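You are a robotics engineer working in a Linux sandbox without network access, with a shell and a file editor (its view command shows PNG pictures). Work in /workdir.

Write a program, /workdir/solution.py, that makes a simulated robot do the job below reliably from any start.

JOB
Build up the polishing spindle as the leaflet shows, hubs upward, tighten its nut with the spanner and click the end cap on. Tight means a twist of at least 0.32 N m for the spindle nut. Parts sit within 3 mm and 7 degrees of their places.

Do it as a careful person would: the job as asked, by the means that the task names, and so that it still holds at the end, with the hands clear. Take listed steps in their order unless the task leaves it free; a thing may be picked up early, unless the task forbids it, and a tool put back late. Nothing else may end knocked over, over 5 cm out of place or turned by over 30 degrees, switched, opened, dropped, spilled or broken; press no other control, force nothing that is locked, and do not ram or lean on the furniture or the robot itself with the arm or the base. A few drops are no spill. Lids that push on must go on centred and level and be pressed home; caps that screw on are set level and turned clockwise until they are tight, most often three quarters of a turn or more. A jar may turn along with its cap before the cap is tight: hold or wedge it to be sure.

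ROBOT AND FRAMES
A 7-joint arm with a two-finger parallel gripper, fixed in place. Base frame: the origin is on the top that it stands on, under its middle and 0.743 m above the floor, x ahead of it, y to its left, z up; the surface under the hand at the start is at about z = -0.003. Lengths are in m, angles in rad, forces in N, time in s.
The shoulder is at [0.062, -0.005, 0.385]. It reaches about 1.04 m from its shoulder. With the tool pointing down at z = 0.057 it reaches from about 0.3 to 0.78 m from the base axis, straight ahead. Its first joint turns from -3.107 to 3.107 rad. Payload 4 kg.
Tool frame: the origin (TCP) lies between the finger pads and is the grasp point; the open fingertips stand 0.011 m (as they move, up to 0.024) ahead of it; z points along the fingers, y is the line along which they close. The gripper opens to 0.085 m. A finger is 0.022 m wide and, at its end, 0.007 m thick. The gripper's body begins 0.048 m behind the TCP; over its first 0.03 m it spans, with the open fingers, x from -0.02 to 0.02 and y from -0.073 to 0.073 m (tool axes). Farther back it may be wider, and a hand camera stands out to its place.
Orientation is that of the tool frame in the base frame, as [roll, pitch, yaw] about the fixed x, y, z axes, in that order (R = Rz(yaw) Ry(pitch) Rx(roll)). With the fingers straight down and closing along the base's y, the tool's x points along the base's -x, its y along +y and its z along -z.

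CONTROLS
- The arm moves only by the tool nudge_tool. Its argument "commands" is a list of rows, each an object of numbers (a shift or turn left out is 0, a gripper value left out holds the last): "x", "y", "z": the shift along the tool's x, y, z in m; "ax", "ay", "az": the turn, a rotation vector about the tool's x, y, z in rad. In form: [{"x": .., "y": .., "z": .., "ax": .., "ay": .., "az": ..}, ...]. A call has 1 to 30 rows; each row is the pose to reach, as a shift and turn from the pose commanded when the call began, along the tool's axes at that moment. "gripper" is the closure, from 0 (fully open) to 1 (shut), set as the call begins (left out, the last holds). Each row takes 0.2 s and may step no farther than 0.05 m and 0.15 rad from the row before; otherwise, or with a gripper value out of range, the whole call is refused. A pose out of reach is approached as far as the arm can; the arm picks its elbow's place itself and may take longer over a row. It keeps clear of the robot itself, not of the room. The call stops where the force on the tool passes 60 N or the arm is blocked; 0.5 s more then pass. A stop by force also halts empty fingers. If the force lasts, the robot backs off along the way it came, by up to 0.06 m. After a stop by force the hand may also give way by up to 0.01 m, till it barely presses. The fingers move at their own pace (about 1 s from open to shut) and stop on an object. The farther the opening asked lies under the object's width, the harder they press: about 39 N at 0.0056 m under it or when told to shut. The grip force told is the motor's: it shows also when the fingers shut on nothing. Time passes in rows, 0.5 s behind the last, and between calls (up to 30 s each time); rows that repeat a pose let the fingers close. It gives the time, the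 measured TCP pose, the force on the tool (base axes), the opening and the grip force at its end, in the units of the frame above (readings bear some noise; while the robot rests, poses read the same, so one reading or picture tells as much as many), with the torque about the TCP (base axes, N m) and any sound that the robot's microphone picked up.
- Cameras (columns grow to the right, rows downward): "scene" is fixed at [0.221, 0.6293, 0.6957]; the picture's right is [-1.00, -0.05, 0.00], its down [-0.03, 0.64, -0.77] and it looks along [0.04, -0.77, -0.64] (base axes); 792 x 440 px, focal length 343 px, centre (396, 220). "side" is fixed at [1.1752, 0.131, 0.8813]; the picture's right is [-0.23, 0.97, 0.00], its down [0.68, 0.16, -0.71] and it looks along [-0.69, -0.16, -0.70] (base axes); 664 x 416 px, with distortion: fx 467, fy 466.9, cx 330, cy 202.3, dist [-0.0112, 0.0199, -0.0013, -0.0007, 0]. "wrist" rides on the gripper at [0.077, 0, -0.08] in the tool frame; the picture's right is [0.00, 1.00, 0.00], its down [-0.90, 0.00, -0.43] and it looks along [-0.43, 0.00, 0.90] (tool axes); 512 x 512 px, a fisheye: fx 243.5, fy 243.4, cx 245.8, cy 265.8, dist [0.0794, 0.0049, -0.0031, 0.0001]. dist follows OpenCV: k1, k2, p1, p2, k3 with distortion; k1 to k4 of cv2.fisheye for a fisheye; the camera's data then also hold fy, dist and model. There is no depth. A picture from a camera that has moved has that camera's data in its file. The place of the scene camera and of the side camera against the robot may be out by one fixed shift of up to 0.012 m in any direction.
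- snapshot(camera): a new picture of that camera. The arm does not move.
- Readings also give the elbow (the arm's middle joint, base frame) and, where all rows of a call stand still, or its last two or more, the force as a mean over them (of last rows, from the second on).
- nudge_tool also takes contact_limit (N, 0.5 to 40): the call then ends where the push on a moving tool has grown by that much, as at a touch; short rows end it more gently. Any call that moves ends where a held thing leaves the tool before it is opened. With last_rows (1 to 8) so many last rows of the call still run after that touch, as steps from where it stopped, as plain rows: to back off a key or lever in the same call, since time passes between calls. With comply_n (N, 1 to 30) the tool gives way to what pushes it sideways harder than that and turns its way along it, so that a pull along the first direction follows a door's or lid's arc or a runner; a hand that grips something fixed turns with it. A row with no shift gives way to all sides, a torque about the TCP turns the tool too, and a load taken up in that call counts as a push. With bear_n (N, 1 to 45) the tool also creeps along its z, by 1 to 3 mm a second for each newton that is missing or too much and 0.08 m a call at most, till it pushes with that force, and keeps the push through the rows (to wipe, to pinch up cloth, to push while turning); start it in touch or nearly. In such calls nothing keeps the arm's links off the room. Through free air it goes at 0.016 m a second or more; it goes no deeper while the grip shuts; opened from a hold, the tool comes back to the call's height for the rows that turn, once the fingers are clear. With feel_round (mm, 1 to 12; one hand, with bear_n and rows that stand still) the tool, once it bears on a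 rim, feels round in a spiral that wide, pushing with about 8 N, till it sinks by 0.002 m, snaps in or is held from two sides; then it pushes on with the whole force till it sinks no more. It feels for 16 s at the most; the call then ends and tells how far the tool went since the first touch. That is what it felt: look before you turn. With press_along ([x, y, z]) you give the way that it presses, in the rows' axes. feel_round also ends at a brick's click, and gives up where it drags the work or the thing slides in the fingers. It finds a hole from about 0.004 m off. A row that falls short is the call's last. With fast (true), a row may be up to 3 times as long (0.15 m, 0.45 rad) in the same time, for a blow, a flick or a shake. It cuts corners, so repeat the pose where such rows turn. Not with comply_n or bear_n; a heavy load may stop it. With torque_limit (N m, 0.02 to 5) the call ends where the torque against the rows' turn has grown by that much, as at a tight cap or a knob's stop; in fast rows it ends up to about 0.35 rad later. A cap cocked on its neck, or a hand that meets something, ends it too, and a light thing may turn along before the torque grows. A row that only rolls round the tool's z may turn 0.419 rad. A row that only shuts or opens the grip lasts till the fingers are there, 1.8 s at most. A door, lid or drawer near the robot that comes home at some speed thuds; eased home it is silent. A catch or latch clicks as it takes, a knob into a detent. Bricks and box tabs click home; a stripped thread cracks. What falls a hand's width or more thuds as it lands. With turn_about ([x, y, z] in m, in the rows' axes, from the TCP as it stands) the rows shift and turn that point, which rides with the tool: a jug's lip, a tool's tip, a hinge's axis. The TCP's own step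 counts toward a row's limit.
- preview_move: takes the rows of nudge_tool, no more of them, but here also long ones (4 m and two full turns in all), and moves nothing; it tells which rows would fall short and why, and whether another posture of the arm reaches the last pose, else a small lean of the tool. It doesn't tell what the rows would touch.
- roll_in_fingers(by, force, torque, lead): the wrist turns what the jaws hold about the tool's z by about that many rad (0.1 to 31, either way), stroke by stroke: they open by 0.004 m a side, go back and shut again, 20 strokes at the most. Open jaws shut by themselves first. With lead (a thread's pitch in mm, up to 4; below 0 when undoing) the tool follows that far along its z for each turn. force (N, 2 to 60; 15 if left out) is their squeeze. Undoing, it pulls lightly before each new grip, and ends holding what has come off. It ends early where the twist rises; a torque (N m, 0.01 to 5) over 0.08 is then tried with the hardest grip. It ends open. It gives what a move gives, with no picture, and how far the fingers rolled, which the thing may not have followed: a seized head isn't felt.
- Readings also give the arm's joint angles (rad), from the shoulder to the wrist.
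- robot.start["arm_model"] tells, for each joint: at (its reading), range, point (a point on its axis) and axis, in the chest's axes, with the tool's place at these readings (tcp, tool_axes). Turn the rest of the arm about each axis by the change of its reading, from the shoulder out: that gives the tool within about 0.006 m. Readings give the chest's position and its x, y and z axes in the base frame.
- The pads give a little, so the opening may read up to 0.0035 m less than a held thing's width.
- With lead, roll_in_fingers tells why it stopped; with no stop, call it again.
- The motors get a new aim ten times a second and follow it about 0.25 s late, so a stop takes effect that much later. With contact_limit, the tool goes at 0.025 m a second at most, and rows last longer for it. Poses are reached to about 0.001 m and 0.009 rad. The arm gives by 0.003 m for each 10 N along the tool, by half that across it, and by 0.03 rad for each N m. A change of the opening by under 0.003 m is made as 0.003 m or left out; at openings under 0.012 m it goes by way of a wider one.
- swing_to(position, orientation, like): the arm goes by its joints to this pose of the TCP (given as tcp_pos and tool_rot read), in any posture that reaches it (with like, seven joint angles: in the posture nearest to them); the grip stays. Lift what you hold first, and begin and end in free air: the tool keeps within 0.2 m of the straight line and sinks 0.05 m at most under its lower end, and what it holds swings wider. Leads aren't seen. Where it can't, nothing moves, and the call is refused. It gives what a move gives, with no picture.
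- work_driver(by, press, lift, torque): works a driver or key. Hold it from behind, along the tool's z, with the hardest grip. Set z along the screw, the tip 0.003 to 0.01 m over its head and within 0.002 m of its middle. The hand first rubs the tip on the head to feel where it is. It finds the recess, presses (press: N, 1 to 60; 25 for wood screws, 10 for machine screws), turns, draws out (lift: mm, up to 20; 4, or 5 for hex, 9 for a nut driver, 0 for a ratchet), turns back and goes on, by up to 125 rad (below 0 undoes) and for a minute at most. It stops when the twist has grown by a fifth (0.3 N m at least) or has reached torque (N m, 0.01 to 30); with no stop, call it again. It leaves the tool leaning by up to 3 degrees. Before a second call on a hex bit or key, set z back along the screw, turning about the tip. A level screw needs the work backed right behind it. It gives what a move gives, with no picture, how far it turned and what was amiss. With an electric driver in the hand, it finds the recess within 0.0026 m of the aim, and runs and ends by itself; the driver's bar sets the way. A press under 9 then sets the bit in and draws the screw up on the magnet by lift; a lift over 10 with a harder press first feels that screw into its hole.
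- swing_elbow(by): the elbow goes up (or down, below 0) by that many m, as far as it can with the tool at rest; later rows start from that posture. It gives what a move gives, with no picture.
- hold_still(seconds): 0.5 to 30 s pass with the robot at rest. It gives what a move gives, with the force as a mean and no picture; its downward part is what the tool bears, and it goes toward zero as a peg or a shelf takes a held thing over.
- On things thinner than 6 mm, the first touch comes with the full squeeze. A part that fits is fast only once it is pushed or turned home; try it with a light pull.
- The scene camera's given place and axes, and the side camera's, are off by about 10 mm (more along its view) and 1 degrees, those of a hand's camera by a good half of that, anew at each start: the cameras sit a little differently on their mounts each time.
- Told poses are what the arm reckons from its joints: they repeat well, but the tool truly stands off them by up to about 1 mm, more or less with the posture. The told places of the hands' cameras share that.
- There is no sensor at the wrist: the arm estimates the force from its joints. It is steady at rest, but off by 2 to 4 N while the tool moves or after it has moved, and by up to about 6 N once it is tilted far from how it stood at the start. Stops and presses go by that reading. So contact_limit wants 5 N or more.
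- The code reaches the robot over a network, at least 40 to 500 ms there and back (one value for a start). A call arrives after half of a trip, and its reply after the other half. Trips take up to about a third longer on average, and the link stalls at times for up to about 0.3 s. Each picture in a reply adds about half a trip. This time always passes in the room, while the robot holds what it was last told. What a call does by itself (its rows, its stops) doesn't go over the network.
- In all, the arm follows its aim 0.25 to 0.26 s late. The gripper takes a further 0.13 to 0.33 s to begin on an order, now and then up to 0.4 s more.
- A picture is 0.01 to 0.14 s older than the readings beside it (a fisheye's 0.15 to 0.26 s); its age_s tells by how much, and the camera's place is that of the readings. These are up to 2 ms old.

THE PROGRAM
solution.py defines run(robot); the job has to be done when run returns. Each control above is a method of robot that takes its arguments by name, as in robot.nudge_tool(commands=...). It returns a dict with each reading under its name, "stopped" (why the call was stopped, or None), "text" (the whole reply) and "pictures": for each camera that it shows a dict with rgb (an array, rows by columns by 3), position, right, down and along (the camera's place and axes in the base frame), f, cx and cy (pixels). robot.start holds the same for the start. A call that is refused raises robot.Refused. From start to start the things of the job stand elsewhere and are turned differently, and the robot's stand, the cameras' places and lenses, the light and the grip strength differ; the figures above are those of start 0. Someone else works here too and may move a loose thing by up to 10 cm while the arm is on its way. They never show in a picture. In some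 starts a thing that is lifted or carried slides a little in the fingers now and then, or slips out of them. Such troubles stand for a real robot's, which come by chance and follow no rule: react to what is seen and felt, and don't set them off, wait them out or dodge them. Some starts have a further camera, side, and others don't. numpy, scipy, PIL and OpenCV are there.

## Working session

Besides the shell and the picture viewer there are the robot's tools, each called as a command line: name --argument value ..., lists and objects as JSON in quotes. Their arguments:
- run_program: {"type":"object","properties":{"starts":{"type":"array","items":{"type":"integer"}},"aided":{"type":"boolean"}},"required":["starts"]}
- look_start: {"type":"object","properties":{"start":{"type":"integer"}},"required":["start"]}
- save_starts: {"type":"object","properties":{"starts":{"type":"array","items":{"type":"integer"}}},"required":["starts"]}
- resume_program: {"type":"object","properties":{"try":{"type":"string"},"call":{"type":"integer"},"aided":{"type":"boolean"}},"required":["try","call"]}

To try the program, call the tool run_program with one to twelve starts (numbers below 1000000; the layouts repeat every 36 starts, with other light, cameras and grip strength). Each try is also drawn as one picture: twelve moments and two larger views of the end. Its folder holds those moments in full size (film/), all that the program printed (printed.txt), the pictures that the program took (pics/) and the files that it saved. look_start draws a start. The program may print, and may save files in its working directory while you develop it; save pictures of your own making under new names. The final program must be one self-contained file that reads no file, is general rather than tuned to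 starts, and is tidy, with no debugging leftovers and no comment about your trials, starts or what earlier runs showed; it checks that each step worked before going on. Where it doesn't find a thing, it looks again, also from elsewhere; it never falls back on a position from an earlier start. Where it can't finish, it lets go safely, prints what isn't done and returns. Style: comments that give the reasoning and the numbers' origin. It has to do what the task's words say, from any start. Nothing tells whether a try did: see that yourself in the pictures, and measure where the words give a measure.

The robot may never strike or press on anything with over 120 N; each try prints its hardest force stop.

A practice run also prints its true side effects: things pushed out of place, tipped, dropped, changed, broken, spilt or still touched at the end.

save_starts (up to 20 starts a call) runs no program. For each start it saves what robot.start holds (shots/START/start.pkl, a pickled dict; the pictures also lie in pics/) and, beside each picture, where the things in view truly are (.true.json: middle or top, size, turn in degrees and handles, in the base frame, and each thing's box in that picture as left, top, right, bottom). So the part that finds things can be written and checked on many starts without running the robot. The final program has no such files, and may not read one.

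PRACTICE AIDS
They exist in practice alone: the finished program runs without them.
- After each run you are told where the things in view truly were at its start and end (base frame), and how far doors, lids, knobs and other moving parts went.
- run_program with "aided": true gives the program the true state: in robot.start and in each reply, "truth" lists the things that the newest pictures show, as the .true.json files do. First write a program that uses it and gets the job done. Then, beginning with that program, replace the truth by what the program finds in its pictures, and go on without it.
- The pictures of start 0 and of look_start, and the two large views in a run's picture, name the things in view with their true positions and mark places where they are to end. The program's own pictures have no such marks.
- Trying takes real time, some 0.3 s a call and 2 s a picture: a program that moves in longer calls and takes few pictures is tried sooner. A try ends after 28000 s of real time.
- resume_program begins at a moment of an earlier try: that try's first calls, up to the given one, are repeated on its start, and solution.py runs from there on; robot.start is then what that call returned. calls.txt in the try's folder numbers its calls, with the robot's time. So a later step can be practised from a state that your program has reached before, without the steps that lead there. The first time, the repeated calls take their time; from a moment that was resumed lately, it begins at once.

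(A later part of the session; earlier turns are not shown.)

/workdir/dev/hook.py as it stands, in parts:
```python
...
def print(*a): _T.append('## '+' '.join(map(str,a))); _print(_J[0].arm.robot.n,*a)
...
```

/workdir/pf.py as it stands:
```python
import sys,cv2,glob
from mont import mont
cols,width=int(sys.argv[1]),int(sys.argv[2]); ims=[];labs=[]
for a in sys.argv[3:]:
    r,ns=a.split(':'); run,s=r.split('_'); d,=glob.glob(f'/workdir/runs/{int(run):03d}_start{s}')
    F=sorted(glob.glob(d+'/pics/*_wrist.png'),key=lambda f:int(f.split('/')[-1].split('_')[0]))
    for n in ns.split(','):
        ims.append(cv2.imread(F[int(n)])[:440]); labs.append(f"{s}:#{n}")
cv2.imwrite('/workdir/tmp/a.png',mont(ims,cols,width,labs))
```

```bash
cd /workdir && python - <<'E'
L=[l.split() for l in open('runs/052_start242/calls.txt')]
for a,b in ((47,56),(176,192),(306,320),(397,430),(474,502)):
    print(' '.join('%s:%s%.1f'%(L[i][0],L[i][3][:2],float(L[i][1])-float(L[i-1][1])) for i in range(a-1,b)))
E
python pf.py 4 1600 52_242:11,23,35,44,45,46,47,52; cat src/40_room.py
```

```text
47:nu16.5 48:sw4.7 49:nu0.9 50:nu3.6 51:nu1.5 52:nu16.5 53:sw2.5 54:sw1.4 55:ho1.2 56:sn0.3
176:nu1.3 177:sw1.0 178:nu1.5 179:sw2.4 180:sw2.2 181:sw2.7 182:sw1.6 183:ho1.2 184:sn0.2 185:nu2.4 186:sw2.8 187:sw2.1 188:sw2.2 189:sw2.2 190:sw2.0 191:ho1.3 192:sn0.2
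306:nu1.4 307:nu1.6 308:sw2.8 309:sw1.7 310:sw2.6 311:sw2.6 312:sw2.5 313:sw2.7 314:ho1.2 315:sn0.2 316:nu2.7 317:sw2.0 318:sw2.0 319:ho1.2 320:sn0.2
397:nu1.3 398:nu2.0 399:ro63.1 400:ro59.8 401:ro56.3 402:nu1.1 403:nu1.5 404:ho1.2 405:sn0.2 406:nu2.0 407:sw2.6 408:sw1.6 409:ho1.2 410:sn0.2 411:sw2.5 412:sw2.3 413:sw2.3 414:sw2.3 415:sw2.3 416:sw1.1 417:ho1.2 418:sn0.2 419:sw3.9 420:ho1.2 421:sn0.3 422:nu3.4 423:sw2.6 424:sw2.6 425:sw2.2 426:sw2.2 427:sw2.2 428:sw2.1 429:ho1.2 430:sn0.2
474:sn0.3 475:sw2.6 476:sw1.5 477:sw2.4 478:sw2.2 479:sw2.5 480:sw2.3 481:sw2.3 482:nu3.1 483:nu6.7 484:nu1.4 485:nu2.5 486:nu1.5 487:nu0.9 488:nu1.3 489:nu1.7 490:sw2.0 491:sw2.4 492:sw2.1 493:sw2.3 494:sw3.2 495:sw3.1 496:ho1.3 497:sn0.2 498:nu3.4 499:sw2.1 500:sw2.3 501:ho1.2 502:sn0.2
# ---------------------------------------------------------------- room to move

def solid(centre, half, top, angle=0.0, rounding=0.0, bottom=-1.0):
    """An upright box, or with half = (0, 0) and a rounding, a cylinder."""
    return (centre[0], centre[1], half[0], half[1], angle, rounding, bottom, top)


# The robot's own stand: plate, pedestal, pole with its head, and the column up to the shoulder.
STAND = [solid((0.02, 0.039), (0.105, 0.176), 0.113, bottom=0.07),
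         solid((0.04, 0), (0, 0), 0.08, rounding=0.088),
         solid((-0.05, 0.17), (0, 0), 2.0, rounding=0.04),
         solid((-0.05, 0.17), (0.05, 0.063), 2.0, bottom=0.8)]
COLUMN = solid((0.06, 0), (0, 0), 0.44, rounding=0.06)


def gaps(balls, solids):
    """Least distance between each set of balls (sets, balls, 4) and the solids."""
    least = np.full(len(balls), 1.0)
    x, y, z, radius = np.float32(balls).transpose(2, 0, 1)
    for cx, cy, half_x, half_y, angle, rounding, bottom, top in np.float32(solids):
        c, s = np.cos(angle), np.sin(angle)
        u = np.abs((x - cx) * c + (y - cy) * s) - half_x
        v = np.abs((y - cy) * c - (x - cx) * s) - half_y
        beside = np.hypot(np.maximum(u, 0), np.maximum(v, 0)) - rounding
        over = np.maximum(z - top, bottom - z)
        least = np.minimum(least, (np.hypot(np.maximum(beside, 0), np.maximum(over, 0)) - radius).min(1))
    return least


def distances(points, solids):
    """How far each point is from the nearest of the solids."""
    return gaps(np.insert(points, 3, 0, -1).reshape(-1, 1, 4), solids).reshape(points.shape[:-1])


def placed(balls, p, R):
    """Balls given in tool axes, at each of the tool's poses."""
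    centres = p[:, None] + balls[:, :3] @ R.transpose(0, 2, 1)
    return np.dstack([centres, np.broadcast_to(balls[:, 3], centres.shape[:2])])


def in_sight(spot, cameras, solids, margin=0.0):
    """From which of these places a spot is seen, with a margin (rad) round the line of sight."""
    points = np.linspace(spot, cameras, 60, axis=1)
    return gaps(np.dstack([points, margin * length(points - spot)]), solids) > 0


def cheapest_chain(costs, usable):
    """The cheapest way from node 0 to node 1. Legs are dear to test, so only those of such ways are."""
    tested = set()
    while True:
        onward = dijkstra(costs, indices=1, return_predecessors=True)[1]
        if onward[0] < 0:
            return None
        chain = [0]
        while chain[-1] != 1:
            chain.append(onward[chain[-1]])
        for a, b in sorted(set(zip(chain, chain[1:])) - tested, key=min):
            if not usable(a, b):
                costs[a, b] = costs[b, a] = np.inf
                break
            tested.add((a, b))
        else:
            return chain


class Room:
    """What stands where, and ways for the arm between these things."""

    def __init__(self, kin):
        self.kin = kin
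        self.z = -0.005            # the bench lies within a centimetre under the base's origin
        self.parts = []
        self.fallen = set()        # kinds of which one has slipped out of the fingers
        self.spindle = None        # foot of its axis
        self.plate_angle = 0.0
        self.stack = []            # kinds that are on it
        self.spanner = None        # as it lies now
        self.rest = None           # as it would lie on its rest
        self.board = None          # middle of the leaflet's lower edge and bearing of its back
        self.walls = []            # (outward normal, offset), the one behind the bench first
        self.edges = []            # the same for the bench's four sides
        self.random = np.random.default_rng(0)
        self.setbacks = 0          # in the present step; the more there are, the more the plans vary

    @property
    def stack_top(self):
        return self.spindle[2] + SEAT + sum(kind.height for kind in self.stack)

    def on_rest(self, lying):
        return self.rest is None or (apart(lying.middle, self.rest.middle) < 0.035 and abs(wrap(lying.way - self.rest.way)) < 0.3)

    def solids(self, but=None, plate=True, shaft=True, least_score=0.0):
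        def disc(place, radius, top):
            return solid(place, (0, 0), top, rounding=radius)

        found = list(STAND)
        if self.spindle is None or self.board is None:       # the tall things may be anywhere
            found.append(solid((0, 0), (2, 2), self.z + BOARD_TOP))
        for part in self.parts:
            if part.score > least_score and part is not but:
                kind = part.kind
                found.append(disc(part.place, kind.rim, self.z + (kind.rim_height, 2 * kind.rim, kind.height)[part.toppled]))
                if kind in WHEELS:
                    found.append(disc(part.place, kind.radius, self.z + kind.height))
        if self.spindle is not None:
            if plate:
                found.append(solid(self.spindle, (PLATE_HALF - 0.008,) * 2, self.z + BOLT_TOP, self.plate_angle, 0.008))
            if shaft:
                found.append(disc(self.spindle, 0.03, self.z + SEAT))
                found.append(disc(self.spindle, 0.006, self.z + TIP))
                tops = self.z + SEAT + np.cumsum([kind.height for kind in self.stack])
                found += [disc(self.spindle, rim, top) for rim, top in
                          {kind.rim: top for kind, top in zip(self.stack, tops)}.items()]
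        if self.spanner is not None and self.spanner is not but:
            found.append(solid(self.spanner.middle, (0.11, 0.005), self.z + 0.02, self.spanner.way, 0.016))
        if self.rest is not None and not (isinstance(but, Spanner) and apart(but.middle, self.rest.middle) < 0.06):
            found.append(solid(self.rest.middle, (BAR + BAR_WIDTH / 2, BAR_END), self.z + 0.012, self.rest.way))
        for normal, offset in self.walls[:1]:
            found.append(solid(normal * offset, (WALL - UPSTAND, 2), self.z + UPSTAND_TOP, bearing(normal)))
        if self.board is not None:
            edge, back = self.board
            for top in np.linspace(0.045, BOARD_TOP, 6):     # steps that cover the slope
                front = (top - 0.045) * BOARD_LEAN - 0.01
                found.append(solid(edge + level(back) * (front + 0.2) / 2,
                                   ((0.2 - front) / 2, BOARD_HALF + 0.01), self.z + top + 0.005, back))
        return found

    def clearance(self, balls, solids, floor=True):
        """Least distance of each set of balls from the solids, the walls and, if asked, the bench."""
        planes = self.walls + [(-UP, -self.z)] * floor
        return np.min([gaps(balls, solids + [COLUMN])]
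                      + [(offset - balls[..., :3] @ normal - balls[..., 3]).min(1) for normal, offset in planes], 0)

    def hand_gap(self, p, R, balls, solids):
        return self.clearance(placed(balls, p, R), solids, floor=False)

    def arm_gap(self, q, solids):
        """Room round the arm's links. The joints are the forearm's thick places; the upper arm
        can only meet the stand's pole, whose solid is as wide as its foot."""
        points = self.kin.forward(q)[2]
        centres = np.hstack([np.linspace(points[:, 1], points[:, 3], 15, axis=1)[:, 5:11],
                             np.linspace(points[:, 3], points[:, 5], 9, axis=1)])
        radii = np.array([0.02] * 6 + [0.072, 0.068, 0.065, 0.056, 0.048, 0.046, 0.047, 0.053, 0.058])
        return self.clearance(np.dstack([centres, np.broadcast_to(radii, centres.shape[:2])]), solids)

    def gap(self, q, balls, solids):
        """Room round the whole arm, with balls for the hand and what it holds."""
        p, R, _, _ = self.kin.forward(q)
        return np.minimum(self.arm_gap(q, solids), self.clearance(placed(balls, p, R), solids))

    def inside_bench(self, points):
        """How far points lie inside the bench's outline."""
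        return np.min([offset - points @ normal for normal, offset in self.edges] or
                      [np.ones(points.shape[:-1])], 0)

    def bench_cells(self, step):
        """A grid over the bench."""
        corners = np.array([normal * offset + self.edges[n - 1][0] * self.edges[n - 1][1]
                            for n, (normal, offset) in enumerate(self.edges)])
        x, y = np.meshgrid(*(np.arange(low, high, step) for low, high in zip(corners.min(0)[:2], corners.max(0))))
        return np.dstack([x, y, np.full_like(x, self.z)])

    @property
    def bench_middle(self):
        return at_height(sum(normal * offset for normal, offset in self.edges) / 2, self.z)

    @property
    def sides(self):
        """The bench's edges, the two long ones first."""
        return sorted(self.edges, key=lambda edge: edge[1] - edge[0] @ self.bench_middle)

    def fall_risk(self, places):
        """How bad it is if a thing falls from these places: worse from higher up, and worst where
        it may bounce off the bench."""
        height = places[..., 2] - self.z
        return height + np.clip((0.06 + 0.4 * height - self.inside_bench(places)) / 0.1, 0, 3)

    def leg_costs(self, postures, loaded):
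        """What it costs to swing straight from each of the postures to each other one."""
        a, b = np.triu_indices(len(postures), 1)
        q = np.linspace(postures[a], postures[b], 7, axis=1)
        places = self.kin.forward(q.reshape(-1, 7))[0].reshape(-1, 7, 3)
        cost = np.abs(q[:, 0] - q[:, -1]).max(1) + 3 * length(np.diff(places, axis=1)).sum(1) + 0.5
        if loaded:
            cost *= 1 + 4 * self.fall_risk(places).mean(1)
        costs = np.full((len(postures),) * 2, np.inf)
        costs[a, b] = costs[b, a] = cost
        return costs

    def stops(self, start, goal):
        """Postures at several heights over the way between two: the joints' own way, and the beeline."""
        kin = self.kin
        ways = [(0, 0), (0.3, 0), (0.7, 0), (1, 0), (0.25, 1), (0.5, 1), (0.75, 1)]
        shares, straight, heights = np.array([(*way, z) for way in ways for z in (0.1, 0.18, 0.31, 0.38, 0.48)]).T
        seeds = start + np.outer(shares, goal - start)
        p, R, _, _ = kin.forward(seeds)
        first, last = kin.forward(np.array([start, goal]))[0]
        p += straight[:, None] * (first + np.outer(shares, last - first) - p)
        p[:, 2] = heights
        wrist = p - kin.hand * R[:, :, 2] - kin.shoulder
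        spare = np.sqrt(np.maximum((0.98 * (kin.upper + kin.fore)) ** 2 - wrist[:, 2] ** 2, 0.01))
        p -= level(bearing(wrist)) * np.maximum(length(wrist[:, :2]) - spare, 0)[:, None]
        return kin.follow(seeds, p, R)[0]

    def route(self, start, goal, balls, loaded=False):
        """Postures that lead from start to goal with room to spare."""
        kin, solids = self.kin, self.solids()
        ends = np.array([start, goal])
        end_places, end_gaps = kin.forward(ends)[0], self.gap(ends, balls, solids)

        def free(a, b):
            rough = kin.forward(np.linspace(a, b, 8))[0]
            count = int(max(length(np.diff(rough, axis=0)).sum() / 0.015, np.abs(a - b).max() / 0.1)) + 3
            q = np.linspace(a, b, count)
            # 25 mm all round, except near an end that has less itself.
            wanted = np.minimum(0.025, (end_gaps - 0.004 - 0.15 * np.abs(end_gaps)
                                        + 0.08 * length(kin.forward(q)[0][:, None] - end_places)).min(1))
            return all((self.gap(q[part], balls, solids) > wanted[part]).all()
                       for part in (slice(2, None, 4), slice(None)))

        usual = self.stops(start, goal)
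        for scatter in (0, 0.2, 0.4, 0.6):
            stops = np.clip(usual + self.random.normal(0, scatter, usual.shape),
                            kin.range[:, 0] + 0.1, kin.range[:, 1] - 0.1)
            postures = np.vstack([ends, stops[self.gap(stops, balls, solids) > 0.025]])
            chain = cheapest_chain(self.leg_costs(postures, loaded), lambda a, b: free(postures[a], postures[b]))
            if chain:
                return list(postures[chain[1:]])
        return None

    def plans(self, joints, poses, balls, solids, cost=0.0, haste=0.3):
        """Ways to go straight through a series of poses, the best first.

        poses is a list of (places, axes), each a stack with one entry for every choice; cost is
        each choice's own, and haste what it costs to turn a joint by a radian to get there."""
        index = np.tile(np.arange(len(poses[0][0])), 6)
        q, good = map(np.concatenate, zip(*(self.kin.postures(*poses[0], wrist, swivel)
                                            for wrist in (1, -1) for swivel in (0, 0.6, -0.6))))
        index, chain = index[good], q[good][:, None]
        for p, R in poses[1:]:
            if len(index):
                q, good = self.kin.follow(chain[:, -1], p[index], R[index])
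                good &= np.abs(q - chain[:, -1]).max(1) < 1.0
                index, chain = index[good], np.concatenate([chain, q[:, None]], 1)[good]
        if not len(index):
            return []
        hand = np.min([self.hand_gap(p, R, balls, solids) for p, R in poses], 0)[index]
        arm = np.min([self.arm_gap(q, solids) for q in chain.transpose(1, 0, 2)], 0)
        margin = np.minimum(chain - self.kin.range[:, 0], self.kin.range[:, 1] - chain)
        # Room counts most, then joints away from their ends and from a stretched arm or wrist.
        total = (300 * np.maximum(0.012 - hand, 0) + 100 * np.maximum(0.03 - arm, 0)
                 + 4 * np.maximum(0.4 - margin, 0).sum(2).max(1)
                 + 3 * np.maximum(0.4 - np.abs(chain[..., [3, 5]]), 0).sum(2).max(1)
                 + 2 * np.abs(chain[:, 0, 2]) + haste * np.abs(chain[:, 0] - joints).max(1)
                 + (cost + np.zeros(len(poses[0][0])))[index])
        gap = np.minimum(hand, arm - 0.008)
        order = np.argsort(total + 0.6 * self.setbacks * self.random.random(len(total)))
        return [Plan(index[n], chain[n, 0], gap[n], total[n]) for n in order if gap[n] > 0.001]

    def in_the_open(self, view, part):
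        """Whether a part can lie at this place and be seen there, with nothing tall before it."""
        top = part.place + part.kind.height * UP
        return self.inside_bench(top) > -0.02 and in_sight(top, view.place[None], self.solids(least_score=np.inf))[0]

    def free_spots(self, near, radius=0.1):
        """Places within easy reach; those near a point and bare within this radius come first."""
        cells = self.bench_cells(0.025).reshape(-1, 3)
        handy = (np.abs(apart(cells, self.kin.shoulder) - 0.48) < 0.17) & (cells[:, 0] > self.kin.shoulder[0])
        cells = cells[handy & (self.inside_bench(cells) > 0.08)]
        return cells[np.argsort(apart(cells, near) - 8 * np.minimum(distances(cells, self.solids()), radius))]


# index tells which of the choices it is, posture is where it begins, gap the least room on it.
Plan = namedtuple("Plan", "index posture gap cost")


def travel(arm, room, plans, load=None):
    """Go to the beginning of the first plan that can be got to; load is what the hand holds."""
    balls = hand_balls(arm.opening) if load is None else np.vstack([hand_balls(arm.opening), load])
    for plan in plans[:5]:
        way = room.route(arm.joints, plan.posture, balls, load is not None)
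        if way:
            for q in way:
                arm.swing(q)
            return plan
    raise Trouble("there is no clear way for the arm")
```

View /workdir/tmp/a.png

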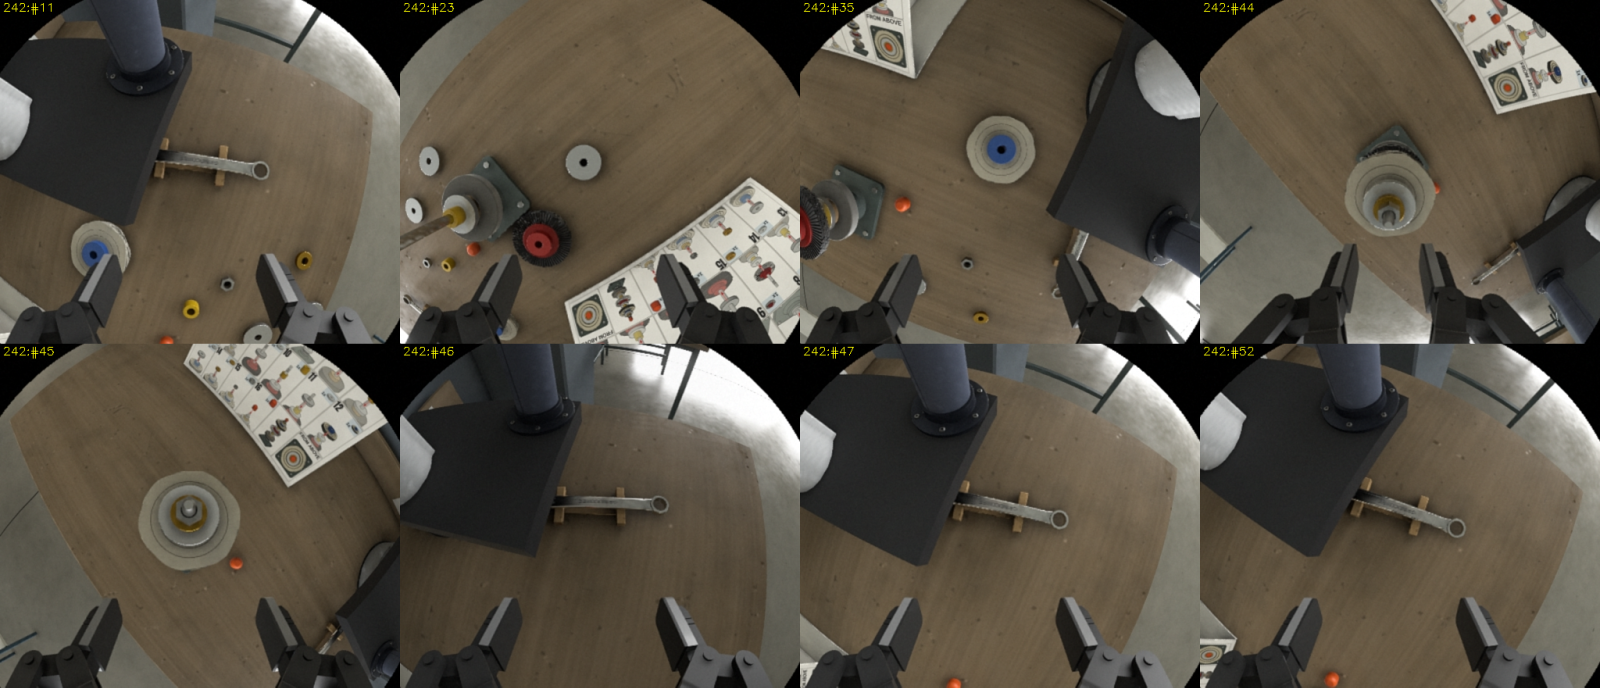

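```bash
cd /workdir && cat > solution.py <<'E'
def run(robot):
    print(robot.start["text"][:900], robot.start["stopped"])
E
```

```text
(no output)
```

resume_program --try "052_start242" --call 494

```text
start 242: the program ran to its end; ended at 1099 s after 0 calls; force stops 1, the hardest at 60 N; side effects: none; picture: runs/062_start242/film.png
truly, at the start (base frame, m): shaft collar middle [0.735, 0.412, 0.005], turned -91.0 degrees; flange middle [0.255, 0.452, 0.003], turned 164.0 degrees; felt wheel middle [0.676, 0.271, 0.013], turned 118.0 degrees; flange middle [0.364, 0.481, 0.003], turned 36.0 degrees; spacer middle [0.57, 0.459, 0.008], turned -29.0 degrees; flange middle [0.48, 0.46, 0.003], turned -25.0 degrees; brush wheel middle [0.433, 0.238, 0.013], turned -106.0 degrees; flange middle [0.196, 0.538, 0.003], turned 160.0 degrees; spacer middle [0.232, 0.324, 0.008], turned -115.0 degrees; flange middle [0.659, 0.444, 0.003], turned 66.0 degrees; mop wheel middle [0.195, 0.159, 0.013], turned -110.0 degrees; flange middle [0.552, 0.304, 0.003], turned 83.0 degrees; thrust washer middle [0.105, 0.477, 0.003], turned -157.0 degrees; spindle nut middle [0.175, 0.363, 0.004], turned -23.0 degrees; end cap middle [0.313, 0.307, 0.008], turned 29.0 degrees
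truly, at the end (base frame, m): shaft collar middle [0.408, 0.345, 0.035], turned -40.0 degrees; flange middle [0.409, 0.345, 0.21], turned 148.0 degrees; felt wheel middle [0.408, 0.345, 0.064], turned 99.0 degrees; flange middle [0.408, 0.345, 0.146], turned 16.0 degrees; spacer middle [0.408, 0.345, 0.096], turned -50.0 degrees; flange middle [0.408, 0.345, 0.082], turned -55.0 degrees; brush wheel middle [0.408, 0.346, 0.128], turned -115.0 degrees; flange middle [0.408, 0.345, 0.173], turned 130.0 degrees; spacer middle [0.408, 0.345, 0.16], turned -103.0 degrees; flange middle [0.409, 0.345, 0.045], turned 104.0 degrees; mop wheel middle [0.409, 0.345, 0.191], turned -58.0 degrees; flange middle [0.408, 0.345, 0.109], turned 108.0 degrees; thrust washer middle [0.408, 0.345, 0.218], turned 172.0 degrees; spindle nut middle [0.408, 0.345, 0.228], turned -90.0 degrees; end cap middle [0.313, 0.307, 0.008], turned 29.0 degrees; spanner rest middle [0.017, 0.251, 0.005], turned -79.0 degrees
t: 1099.4
tcp_pos: [0.0536, 0.4683, 0.1515]
tool_rot: [-3.096, -0.464, 2.515]
wrist_force: [-1.9, 1.9, 1.6]
ft_torque: [-0.33, -0.33, -0.05]
opening: 0.0851
grip_force: 0.1
joint angles: [1.182, 0.707, -0.155, 1.963, -0.81, 0.494, 1.958]
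elbow: [0.1689, 0.25, 0.7051]
chest position: [0.0002, -0.0002, 0.3849]
chest axes: [[1.0, 0.0, 0.0], [0.0, 1.0, 0.0], [0.0, 0.0, 1.0]]
stops so far: 1, the hardest at 60 N None
```

resume_program --try "052_start242" --call 396

```text
start 242: the program ran to its end; ended at 747 s after 0 calls; force stops 1, the hardest at 60 N; side effects: spindle nut is still touched; picture: runs/063_start242/film.png
truly, at the start (base frame, m): shaft collar middle [0.735, 0.412, 0.005], turned -91.0 degrees; flange middle [0.255, 0.452, 0.003], turned 164.0 degrees; felt wheel middle [0.676, 0.271, 0.013], turned 118.0 degrees; flange middle [0.364, 0.481, 0.003], turned 36.0 degrees; spacer middle [0.57, 0.459, 0.008], turned -29.0 degrees; flange middle [0.48, 0.46, 0.003], turned -25.0 degrees; brush wheel middle [0.433, 0.238, 0.013], turned -106.0 degrees; flange middle [0.196, 0.538, 0.003], turned 160.0 degrees; spacer middle [0.232, 0.324, 0.008], turned -115.0 degrees; flange middle [0.659, 0.444, 0.003], turned 66.0 degrees; mop wheel middle [0.195, 0.159, 0.013], turned -110.0 degrees; flange middle [0.552, 0.304, 0.003], turned 83.0 degrees; thrust washer middle [0.105, 0.477, 0.003], turned -157.0 degrees; spindle nut middle [0.175, 0.363, 0.004], turned -23.0 degrees; end cap middle [0.313, 0.307, 0.008], turned 29.0 degrees
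truly, at the end (base frame, m): shaft collar middle [0.408, 0.345, 0.035], turned -40.0 degrees; flange middle [0.409, 0.345, 0.21], turned 148.0 degrees; felt wheel middle [0.408, 0.345, 0.064], turned 99.0 degrees; flange middle [0.408, 0.345, 0.146], turned 16.0 degrees; spacer middle [0.408, 0.345, 0.096], turned -50.0 degrees; flange middle [0.408, 0.345, 0.082], turned -55.0 degrees; brush wheel middle [0.408, 0.346, 0.128], turned -115.0 degrees; flange middle [0.408, 0.345, 0.173], turned 130.0 degrees; spacer middle [0.408, 0.345, 0.16], turned -103.0 degrees; flange middle [0.409, 0.345, 0.045], turned 104.0 degrees; mop wheel middle [0.409, 0.345, 0.191], turned -58.0 degrees; flange middle [0.408, 0.345, 0.109], turned 108.0 degrees; thrust washer middle [0.408, 0.345, 0.218], turned 172.0 degrees; spindle nut middle [0.408, 0.345, 0.272], turned -90.0 degrees; end cap middle [0.313, 0.307, 0.008], turned 29.0 degrees; leaflet middle [0.57, 0.003, 0.131], turned 176.0 degrees
taken None
```

resume_program --try "052_start242" --call 307

```text
start 242: the program ran to its end; ended at 603 s after 0 calls; force stops 0; side effects: none; picture: runs/064_start242/film.png
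truly, at the start (base frame, m): shaft collar middle [0.735, 0.412, 0.005], turned -91.0 degrees; flange middle [0.255, 0.452, 0.003], turned 164.0 degrees; felt wheel middle [0.676, 0.271, 0.013], turned 118.0 degrees; flange middle [0.364, 0.481, 0.003], turned 36.0 degrees; spacer middle [0.57, 0.459, 0.008], turned -29.0 degrees; flange middle [0.48, 0.46, 0.003], turned -25.0 degrees; brush wheel middle [0.433, 0.238, 0.013], turned -106.0 degrees; flange middle [0.196, 0.538, 0.003], turned 160.0 degrees; spacer middle [0.232, 0.324, 0.008], turned -115.0 degrees; flange middle [0.659, 0.444, 0.003], turned 66.0 degrees; mop wheel middle [0.195, 0.159, 0.013], turned -110.0 degrees; flange middle [0.552, 0.304, 0.003], turned 83.0 degrees; thrust washer middle [0.105, 0.477, 0.003], turned -157.0 degrees; spindle nut middle [0.175, 0.363, 0.004], turned -23.0 degrees; end cap middle [0.313, 0.307, 0.008], turned 29.0 degrees
truly, at the end (base frame, m): shaft collar middle [0.408, 0.345, 0.035], turned -40.0 degrees; flange middle [0.255, 0.452, 0.003], turned 164.0 degrees; felt wheel middle [0.408, 0.345, 0.064], turned 99.0 degrees; flange middle [0.408, 0.345, 0.146], turned 17.0 degrees; spacer middle [0.408, 0.345, 0.096], turned -49.0 degrees; flange middle [0.408, 0.345, 0.082], turned -55.0 degrees; brush wheel middle [0.408, 0.345, 0.128], turned -115.0 degrees; flange middle [0.408, 0.345, 0.173], turned 132.0 degrees; spacer middle [0.408, 0.345, 0.16], turned -103.0 degrees; flange middle [0.409, 0.345, 0.045], turned 104.0 degrees; mop wheel middle [0.2, 0.169, 0.013], turned -110.0 degrees; flange middle [0.409, 0.345, 0.109], turned 109.0 degrees; thrust washer middle [0.105, 0.477, 0.003], turned -157.0 degrees; spindle nut middle [0.175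, 0.363, 0.004], turned -23.0 degrees; end cap middle [0.313, 0.307, 0.008], turned 29.0 degrees; spanner middle [0.017, 0.251, 0.013], turned -79.0 degrees
t: 602.5
tcp_pos: [0.2075, 0.1928, 0.0831]
tool_rot: [3.14, -0.996, -1.92]
wrist_force: [1.1, 2.3, 2.1]
mean force: [0.97, 2.3, 2.1]
ft_torque: [0.0, 0.16, -0.09]
opening: 0.0851
grip_force: 0.1
joint angles: [0.717, 1.297, -0.59, 1.599, -2.599, -1.501, -0.403]
elbow: [0.3693, 0.2608, 0.5021]
joints allow a turn about the tool's z of: [3.142, -4.014]
chest position: [0.0002, -0.0002, 0.3849]
chest axes: [[1.0, 0.0, 0.0], [0.0, 1.0, 0.0], [0.0, 0.0, 1.0]] None
```

resume_program --try "052_start242" --call 308

```text
start 242: the program ran to its end; ended at 605 s after 0 calls; force stops 0; side effects: none; picture: runs/065_start242/film.png
truly, at the start (base frame, m): shaft collar middle [0.735, 0.412, 0.005], turned -91.0 degrees; flange middle [0.255, 0.452, 0.003], turned 164.0 degrees; felt wheel middle [0.676, 0.271, 0.013], turned 118.0 degrees; flange middle [0.364, 0.481, 0.003], turned 36.0 degrees; spacer middle [0.57, 0.459, 0.008], turned -29.0 degrees; flange middle [0.48, 0.46, 0.003], turned -25.0 degrees; brush wheel middle [0.433, 0.238, 0.013], turned -106.0 degrees; flange middle [0.196, 0.538, 0.003], turned 160.0 degrees; spacer middle [0.232, 0.324, 0.008], turned -115.0 degrees; flange middle [0.659, 0.444, 0.003], turned 66.0 degrees; mop wheel middle [0.195, 0.159, 0.013], turned -110.0 degrees; flange middle [0.552, 0.304, 0.003], turned 83.0 degrees; thrust washer middle [0.105, 0.477, 0.003], turned -157.0 degrees; spindle nut middle [0.175, 0.363, 0.004], turned -23.0 degrees; end cap middle [0.313, 0.307, 0.008], turned 29.0 degrees
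truly, at the end (base frame, m): flange middle [0.255, 0.452, 0.003], turned 164.0 degrees; felt wheel middle [0.408, 0.345, 0.064], turned 99.0 degrees; flange middle [0.408, 0.345, 0.146], turned 17.0 degrees; spacer middle [0.408, 0.345, 0.096], turned -49.0 degrees; flange middle [0.408, 0.345, 0.082], turned -55.0 degrees; brush wheel middle [0.408, 0.345, 0.128], turned -115.0 degrees; flange middle [0.408, 0.345, 0.173], turned 132.0 degrees; mop wheel middle [0.2, 0.169, 0.013], turned -110.0 degrees; thrust washer middle [0.105, 0.477, 0.003], turned -157.0 degrees; spindle nut middle [0.175, 0.363, 0.004], turned -23.0 degrees; end cap middle [0.313, 0.307, 0.008], turned 29.0 degrees; spanner middle [0.017, 0.251, 0.013], turned -79.0 degrees; spanner rest middle [0.017, 0.251, 0.005], turned -79.0 degrees; leaflet middle [0.57, 0.003, 0.131], turned 176.0 degrees
t: 605.3
tcp_pos: [0.2147, 0.2086, 0.1514]
tool_rot: [-2.667, -0.354, -2.032]
wrist_force: [0.6, -2.1, 1.2]
ft_torque: [0.09, 0.03, 0.06]
opening: 0.0851
grip_force: 0.1
joint angles: [0.941, 0.806, -0.62, 2.126, -2.297, -1.105, -1.018]
elbow: [0.2429, 0.24, 0.6791]
chest position: [0.0002, -0.0002, 0.3849]
chest axes: [[1.0, 0.0, 0.0], [0.0, 1.0, 0.0], [0.0, 0.0, 1.0]] None
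```

resume_program --try "052_start242" --call 309

```text
start 242: the program ran to its end; ended at 607 s after 0 calls; force stops 0; side effects: none; picture: runs/066_start242/film.png
truly, at the start (base frame, m): shaft collar middle [0.735, 0.412, 0.005], turned -91.0 degrees; flange middle [0.255, 0.452, 0.003], turned 164.0 degrees; felt wheel middle [0.676, 0.271, 0.013], turned 118.0 degrees; flange middle [0.364, 0.481, 0.003], turned 36.0 degrees; spacer middle [0.57, 0.459, 0.008], turned -29.0 degrees; flange middle [0.48, 0.46, 0.003], turned -25.0 degrees; brush wheel middle [0.433, 0.238, 0.013], turned -106.0 degrees; flange middle [0.196, 0.538, 0.003], turned 160.0 degrees; spacer middle [0.232, 0.324, 0.008], turned -115.0 degrees; flange middle [0.659, 0.444, 0.003], turned 66.0 degrees; mop wheel middle [0.195, 0.159, 0.013], turned -110.0 degrees; flange middle [0.552, 0.304, 0.003], turned 83.0 degrees; thrust washer middle [0.105, 0.477, 0.003], turned -157.0 degrees; spindle nut middle [0.175, 0.363, 0.004], turned -23.0 degrees; end cap middle [0.313, 0.307, 0.008], turned 29.0 degrees
truly, at the end (base frame, m): flange middle [0.255, 0.452, 0.003], turned 164.0 degrees; felt wheel middle [0.408, 0.345, 0.064], turned 99.0 degrees; flange middle [0.408, 0.345, 0.146], turned 17.0 degrees; spacer middle [0.408, 0.345, 0.096], turned -49.0 degrees; flange middle [0.408, 0.345, 0.082], turned -55.0 degrees; brush wheel middle [0.408, 0.345, 0.128], turned -115.0 degrees; flange middle [0.408, 0.345, 0.173], turned 132.0 degrees; spacer middle [0.408, 0.345, 0.16], turned -103.0 degrees; mop wheel middle [0.2, 0.169, 0.013], turned -110.0 degrees; thrust washer middle [0.105, 0.477, 0.003], turned -157.0 degrees; spindle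 nut middle [0.175, 0.363, 0.004], turned -23.0 degrees; end cap middle [0.313, 0.307, 0.008], turned 29.0 degrees; spanner middle [0.017, 0.251, 0.013], turned -79.0 degrees; spanner rest middle [0.017, 0.251, 0.005], turned -79.0 degrees; leaflet middle [0.57, 0.003, 0.131], turned 176.0 degrees
t: 607.0
tcp_pos: [0.2014, 0.2068, 0.18]
tool_rot: [-2.651, -0.099, -1.957]
wrist_force: [-0.7, -1.9, 0.5]
ft_torque: [0.25, -0.08, 0.07]
opening: 0.0851
grip_force: 0.1
joint angles: [1.037, 0.604, -0.639, 2.349, -2.159, -0.942, -1.292]
elbow: [0.1859, 0.2, 0.7331]
chest position: [0.0002, -0.0002, 0.3849]
chest axes: [[1.0, 0.0, 0.0], [0.0, 1.0, 0.0], [0.0, 0.0, 1.0]] None
```

resume_program --try "052_start242" --call 310

```text
start 242: the program ran to its end; ended at 610 s after 0 calls; force stops 0; side effects: none; picture: runs/067_start242/film.png
truly, at the start (base frame, m): shaft collar middle [0.735, 0.412, 0.005], turned -91.0 degrees; flange middle [0.255, 0.452, 0.003], turned 164.0 degrees; felt wheel middle [0.676, 0.271, 0.013], turned 118.0 degrees; flange middle [0.364, 0.481, 0.003], turned 36.0 degrees; spacer middle [0.57, 0.459, 0.008], turned -29.0 degrees; flange middle [0.48, 0.46, 0.003], turned -25.0 degrees; brush wheel middle [0.433, 0.238, 0.013], turned -106.0 degrees; flange middle [0.196, 0.538, 0.003], turned 160.0 degrees; spacer middle [0.232, 0.324, 0.008], turned -115.0 degrees; flange middle [0.659, 0.444, 0.003], turned 66.0 degrees; mop wheel middle [0.195, 0.159, 0.013], turned -110.0 degrees; flange middle [0.552, 0.304, 0.003], turned 83.0 degrees; thrust washer middle [0.105, 0.477, 0.003], turned -157.0 degrees; spindle nut middle [0.175, 0.363, 0.004], turned -23.0 degrees; end cap middle [0.313, 0.307, 0.008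], turned 29.0 degrees
truly, at the end (base frame, m): flange middle [0.255, 0.452, 0.003], turned 164.0 degrees; felt wheel middle [0.408, 0.345, 0.064], turned 99.0 degrees; flange middle [0.408, 0.345, 0.146], turned 17.0 degrees; spacer middle [0.408, 0.345, 0.096], turned -49.0 degrees; flange middle [0.408, 0.345, 0.082], turned -55.0 degrees; brush wheel middle [0.408, 0.345, 0.128], turned -115.0 degrees; flange middle [0.408, 0.345, 0.173], turned 132.0 degrees; spacer middle [0.408, 0.345, 0.16], turned -103.0 degrees; mop wheel middle [0.2, 0.169, 0.013], turned -110.0 degrees; thrust washer middle [0.105, 0.477, 0.003], turned -157.0 degrees; spindle nut middle [0.175, 0.363, 0.004], turned -23.0 degrees; end cap middle [0.313, 0.307, 0.008], turned 29.0 degrees; spanner middle [0.017, 0.251, 0.013], turned -79.0 degrees; spanner rest middle [0.017, 0.251, 0.005], turned -79.0 degrees
t: 609.6
tcp_pos: [0.1912, 0.3772, 0.1755]
tool_rot: [-2.876, 0.334, -1.751]
wrist_force: [-1.3, -2.8, 0.9]
ft_torque: [0.3, -0.44, -0.04]
opening: 0.0851
grip_force: 0.1
joint angles: [1.101, 0.546, -0.469, 2.318, -1.559, -0.529, -1.621]
elbow: [0.1629, 0.19, 0.7461]
chest position: [0.0002, -0.0002, 0.3849]
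chest axes: [[1.0, 0.0, 0.0], [0.0, 1.0, 0.0], [0.0, 0.0, 1.0]] None
```

resume_program --try "052_start242" --call 313

```text
start 242: the program ran to its end; ended at 617 s after 0 calls; force stops 0; side effects: none; picture: runs/068_start242/film.png
truly, at the start (base frame, m): shaft collar middle [0.735, 0.412, 0.005], turned -91.0 degrees; flange middle [0.255, 0.452, 0.003], turned 164.0 degrees; felt wheel middle [0.676, 0.271, 0.013], turned 118.0 degrees; flange middle [0.364, 0.481, 0.003], turned 36.0 degrees; spacer middle [0.57, 0.459, 0.008], turned -29.0 degrees; flange middle [0.48, 0.46, 0.003], turned -25.0 degrees; brush wheel middle [0.433, 0.238, 0.013], turned -106.0 degrees; flange middle [0.196, 0.538, 0.003], turned 160.0 degrees; spacer middle [0.232, 0.324, 0.008], turned -115.0 degrees; flange middle [0.659, 0.444, 0.003], turned 66.0 degrees; mop wheel middle [0.195, 0.159, 0.013], turned -110.0 degrees; flange middle [0.552, 0.304, 0.003], turned 83.0 degrees; thrust washer middle [0.105, 0.477, 0.003], turned -157.0 degrees; spindle nut middle [0.175, 0.363, 0.004], turned -23.0 degrees; end cap middle [0.313, 0.307, 0.008], turned 29.0 degrees
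truly, at the end (base frame, m): flange middle [0.255, 0.452, 0.003], turned 164.0 degrees; felt wheel middle [0.408, 0.345, 0.064], turned 99.0 degrees; flange middle [0.408, 0.345, 0.146], turned 17.0 degrees; flange middle [0.408, 0.345, 0.082], turned -55.0 degrees; brush wheel middle [0.408, 0.345, 0.128], turned -115.0 degrees; flange middle [0.408, 0.345, 0.173], turned 132.0 degrees; spacer middle [0.408, 0.345, 0.16], turned -103.0 degrees; mop wheel middle [0.2, 0.169, 0.013], turned -110.0 degrees; thrust washer middle [0.105, 0.477, 0.003], turned -157.0 degrees; spindle nut middle [0.175, 0.363, 0.004], turned -23.0 degrees; end cap middle [0.313, 0.307, 0.008], turned 29.0 degrees; spanner middle [0.017, 0.251, 0.013], turned -79.0 degrees; spanner rest middle [0.017, 0.251, 0.005], turned -79.0 degrees
t: 617.4
tcp_pos: [0.1832, 0.2464, 0.2035]
tool_rot: [3.141, -0.195, -1.156]
wrist_force: [-0.2, 0.3, 1.9]
ft_torque: [-0.05, -0.12, 0.0]
opening: 0.0851
grip_force: 0.1
joint angles: [1.271, 0.375, 0.028, 2.222, 0.188, 0.698, -2.553]
elbow: [0.1109, 0.146, 0.7761]
chest position: [0.0002, -0.0002, 0.3849]
chest axes: [[1.0, 0.0, 0.0], [0.0, 1.0, 0.0], [0.0, 0.0, 1.0]] None
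```

resume_program --try "052_start242" --call 353

```text
start 242: the program ran to its end; ended at 677 s after 0 calls; force stops 0; side effects: spindle flange1 is still touched; picture: runs/069_start242/film.png
truly, at the start (base frame, m): shaft collar middle [0.735, 0.412, 0.005], turned -91.0 degrees; flange middle [0.255, 0.452, 0.003], turned 164.0 degrees; felt wheel middle [0.676, 0.271, 0.013], turned 118.0 degrees; flange middle [0.364, 0.481, 0.003], turned 36.0 degrees; spacer middle [0.57, 0.459, 0.008], turned -29.0 degrees; flange middle [0.48, 0.46, 0.003], turned -25.0 degrees; brush wheel middle [0.433, 0.238, 0.013], turned -106.0 degrees; flange middle [0.196, 0.538, 0.003], turned 160.0 degrees; spacer middle [0.232, 0.324, 0.008], turned -115.0 degrees; flange middle [0.659, 0.444, 0.003], turned 66.0 degrees; mop wheel middle [0.195, 0.159, 0.013], turned -110.0 degrees; flange middle [0.552, 0.304, 0.003], turned 83.0 degrees; thrust washer middle [0.105, 0.477, 0.003], turned -157.0 degrees; spindle nut middle [0.175, 0.363, 0.004], turned -23.0 degrees; end cap middle [0.313, 0.307, 0.008], turned 29.0 degrees
truly, at the end (base frame, m): flange middle [0.408, 0.345, 0.21], turned 143.0 degrees; felt wheel middle [0.408, 0.345, 0.064], turned 99.0 degrees; flange middle [0.408, 0.345, 0.146], turned 17.0 degrees; flange middle [0.408, 0.345, 0.082], turned -55.0 degrees; brush wheel middle [0.408, 0.345, 0.128], turned -115.0 degrees; flange middle [0.408, 0.345, 0.173], turned 132.0 degrees; spacer middle [0.408, 0.345, 0.16], turned -103.0 degrees; mop wheel middle [0.408, 0.345, 0.191], turned -61.0 degrees; thrust washer middle [0.105, 0.477, 0.003], turned -157.0 degrees; spindle nut middle [0.175, 0.363, 0.004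], turned -23.0 degrees; end cap middle [0.313, 0.307, 0.008], turned 29.0 degrees; leaflet middle [0.57, 0.003, 0.131], turned 176.0 degrees
t: 676.8
tcp_pos: [0.4017, 0.3523, 0.2268]
tool_rot: [-3.136, -0.923, -0.876]
wrist_force: [0.3, -1.1, 3.2]
ft_torque: [0.07, 0.14, 0.19]
opening: 0.0515
grip_force: 22.6
joint angles: [1.269, 0.949, 0.047, 1.381, 0.731, 1.436, -2.449]
elbow: [0.1669, 0.325, 0.6301]
joints allow a turn about the tool's z of: [1.92, -5.76]
chest position: [0.0002, -0.0002, 0.3849]
chest axes: [[1.0, 0.0, 0.0], [0.0, 1.0, 0.0], [0.0, 0.0, 1.0]]
stopped in row 6: the force on the tool changed by as much as was asked; the commanded pose now lies on the row's line, as far along as the tool got stopped in row 6: the force on the tool changed by as much as was asked; the commanded pose now lies on the row's line, as far along as the tool got
```

resume_program --try "052_start242" --call 377

```text
start 242: the program ran to its end; ended at 716 s after 0 calls; force stops 1, the hardest at 60 N; side effects: spindle washer is still touched; picture: runs/070_start242/film.png
truly, at the start (base frame, m): shaft collar middle [0.735, 0.412, 0.005], turned -91.0 degrees; flange middle [0.255, 0.452, 0.003], turned 164.0 degrees; felt wheel middle [0.676, 0.271, 0.013], turned 118.0 degrees; flange middle [0.364, 0.481, 0.003], turned 36.0 degrees; spacer middle [0.57, 0.459, 0.008], turned -29.0 degrees; flange middle [0.48, 0.46, 0.003], turned -25.0 degrees; brush wheel middle [0.433, 0.238, 0.013], turned -106.0 degrees; flange middle [0.196, 0.538, 0.003], turned 160.0 degrees; spacer middle [0.232, 0.324, 0.008], turned -115.0 degrees; flange middle [0.659, 0.444, 0.003], turned 66.0 degrees; mop wheel middle [0.195, 0.159, 0.013], turned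 -110.0 degrees; flange middle [0.552, 0.304, 0.003], turned 83.0 degrees; thrust washer middle [0.105, 0.477, 0.003], turned -157.0 degrees; spindle nut middle [0.175, 0.363, 0.004], turned -23.0 degrees; end cap middle [0.313, 0.307, 0.008], turned 29.0 degrees
truly, at the end (base frame, m): flange middle [0.409, 0.345, 0.21], turned 148.0 degrees; felt wheel middle [0.408, 0.345, 0.064], turned 99.0 degrees; flange middle [0.408, 0.345, 0.146], turned 16.0 degrees; flange middle [0.408, 0.345, 0.082], turned -55.0 degrees; brush wheel middle [0.408, 0.346, 0.128], turned -115.0 degrees; mop wheel middle [0.409, 0.345, 0.191], turned -58.0 degrees; thrust washer middle [0.408, 0.346, 0.219], turned 172.0 degrees; spindle nut middle [0.175, 0.363, 0.004], turned -23.0 degrees; end cap middle [0.313, 0.307, 0.008], turned 29.0 degrees; leaflet middle [0.57, 0.003, 0.131], turned 176.0 degrees
t: 715.9
tcp_pos: [0.4101, 0.3353, 0.2376]
tool_rot: [-3.138, -0.916, 1.738]
wrist_force: [-1.4, -0.5, -1.6]
ft_torque: [-0.1, -0.29, -0.25]
opening: 0.0283
grip_force: 20.2
joint angles: [0.208, 0.689, -0.033, 2.005, 1.852, -0.944, -0.56]
elbow: [0.3229, 0.05, 0.7101]
joints allow a turn about the tool's z of: [2.443, -4.538]
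chest position: [0.0002, -0.0002, 0.3849]
chest axes: [[1.0, 0.0, 0.0], [0.0, 1.0, 0.0], [0.0, 0.0, 1.0]]
stops so far: 1, the hardest at 60 N
stopped in row 5: the force on the tool passed its limit at 60 N (the readings are from after the stop); the commanded pose is now the measured one stopped in row 5: the force on the tool passed its limit at 60 N (the readings are from after the stop); the commanded pose is now the measured one
```

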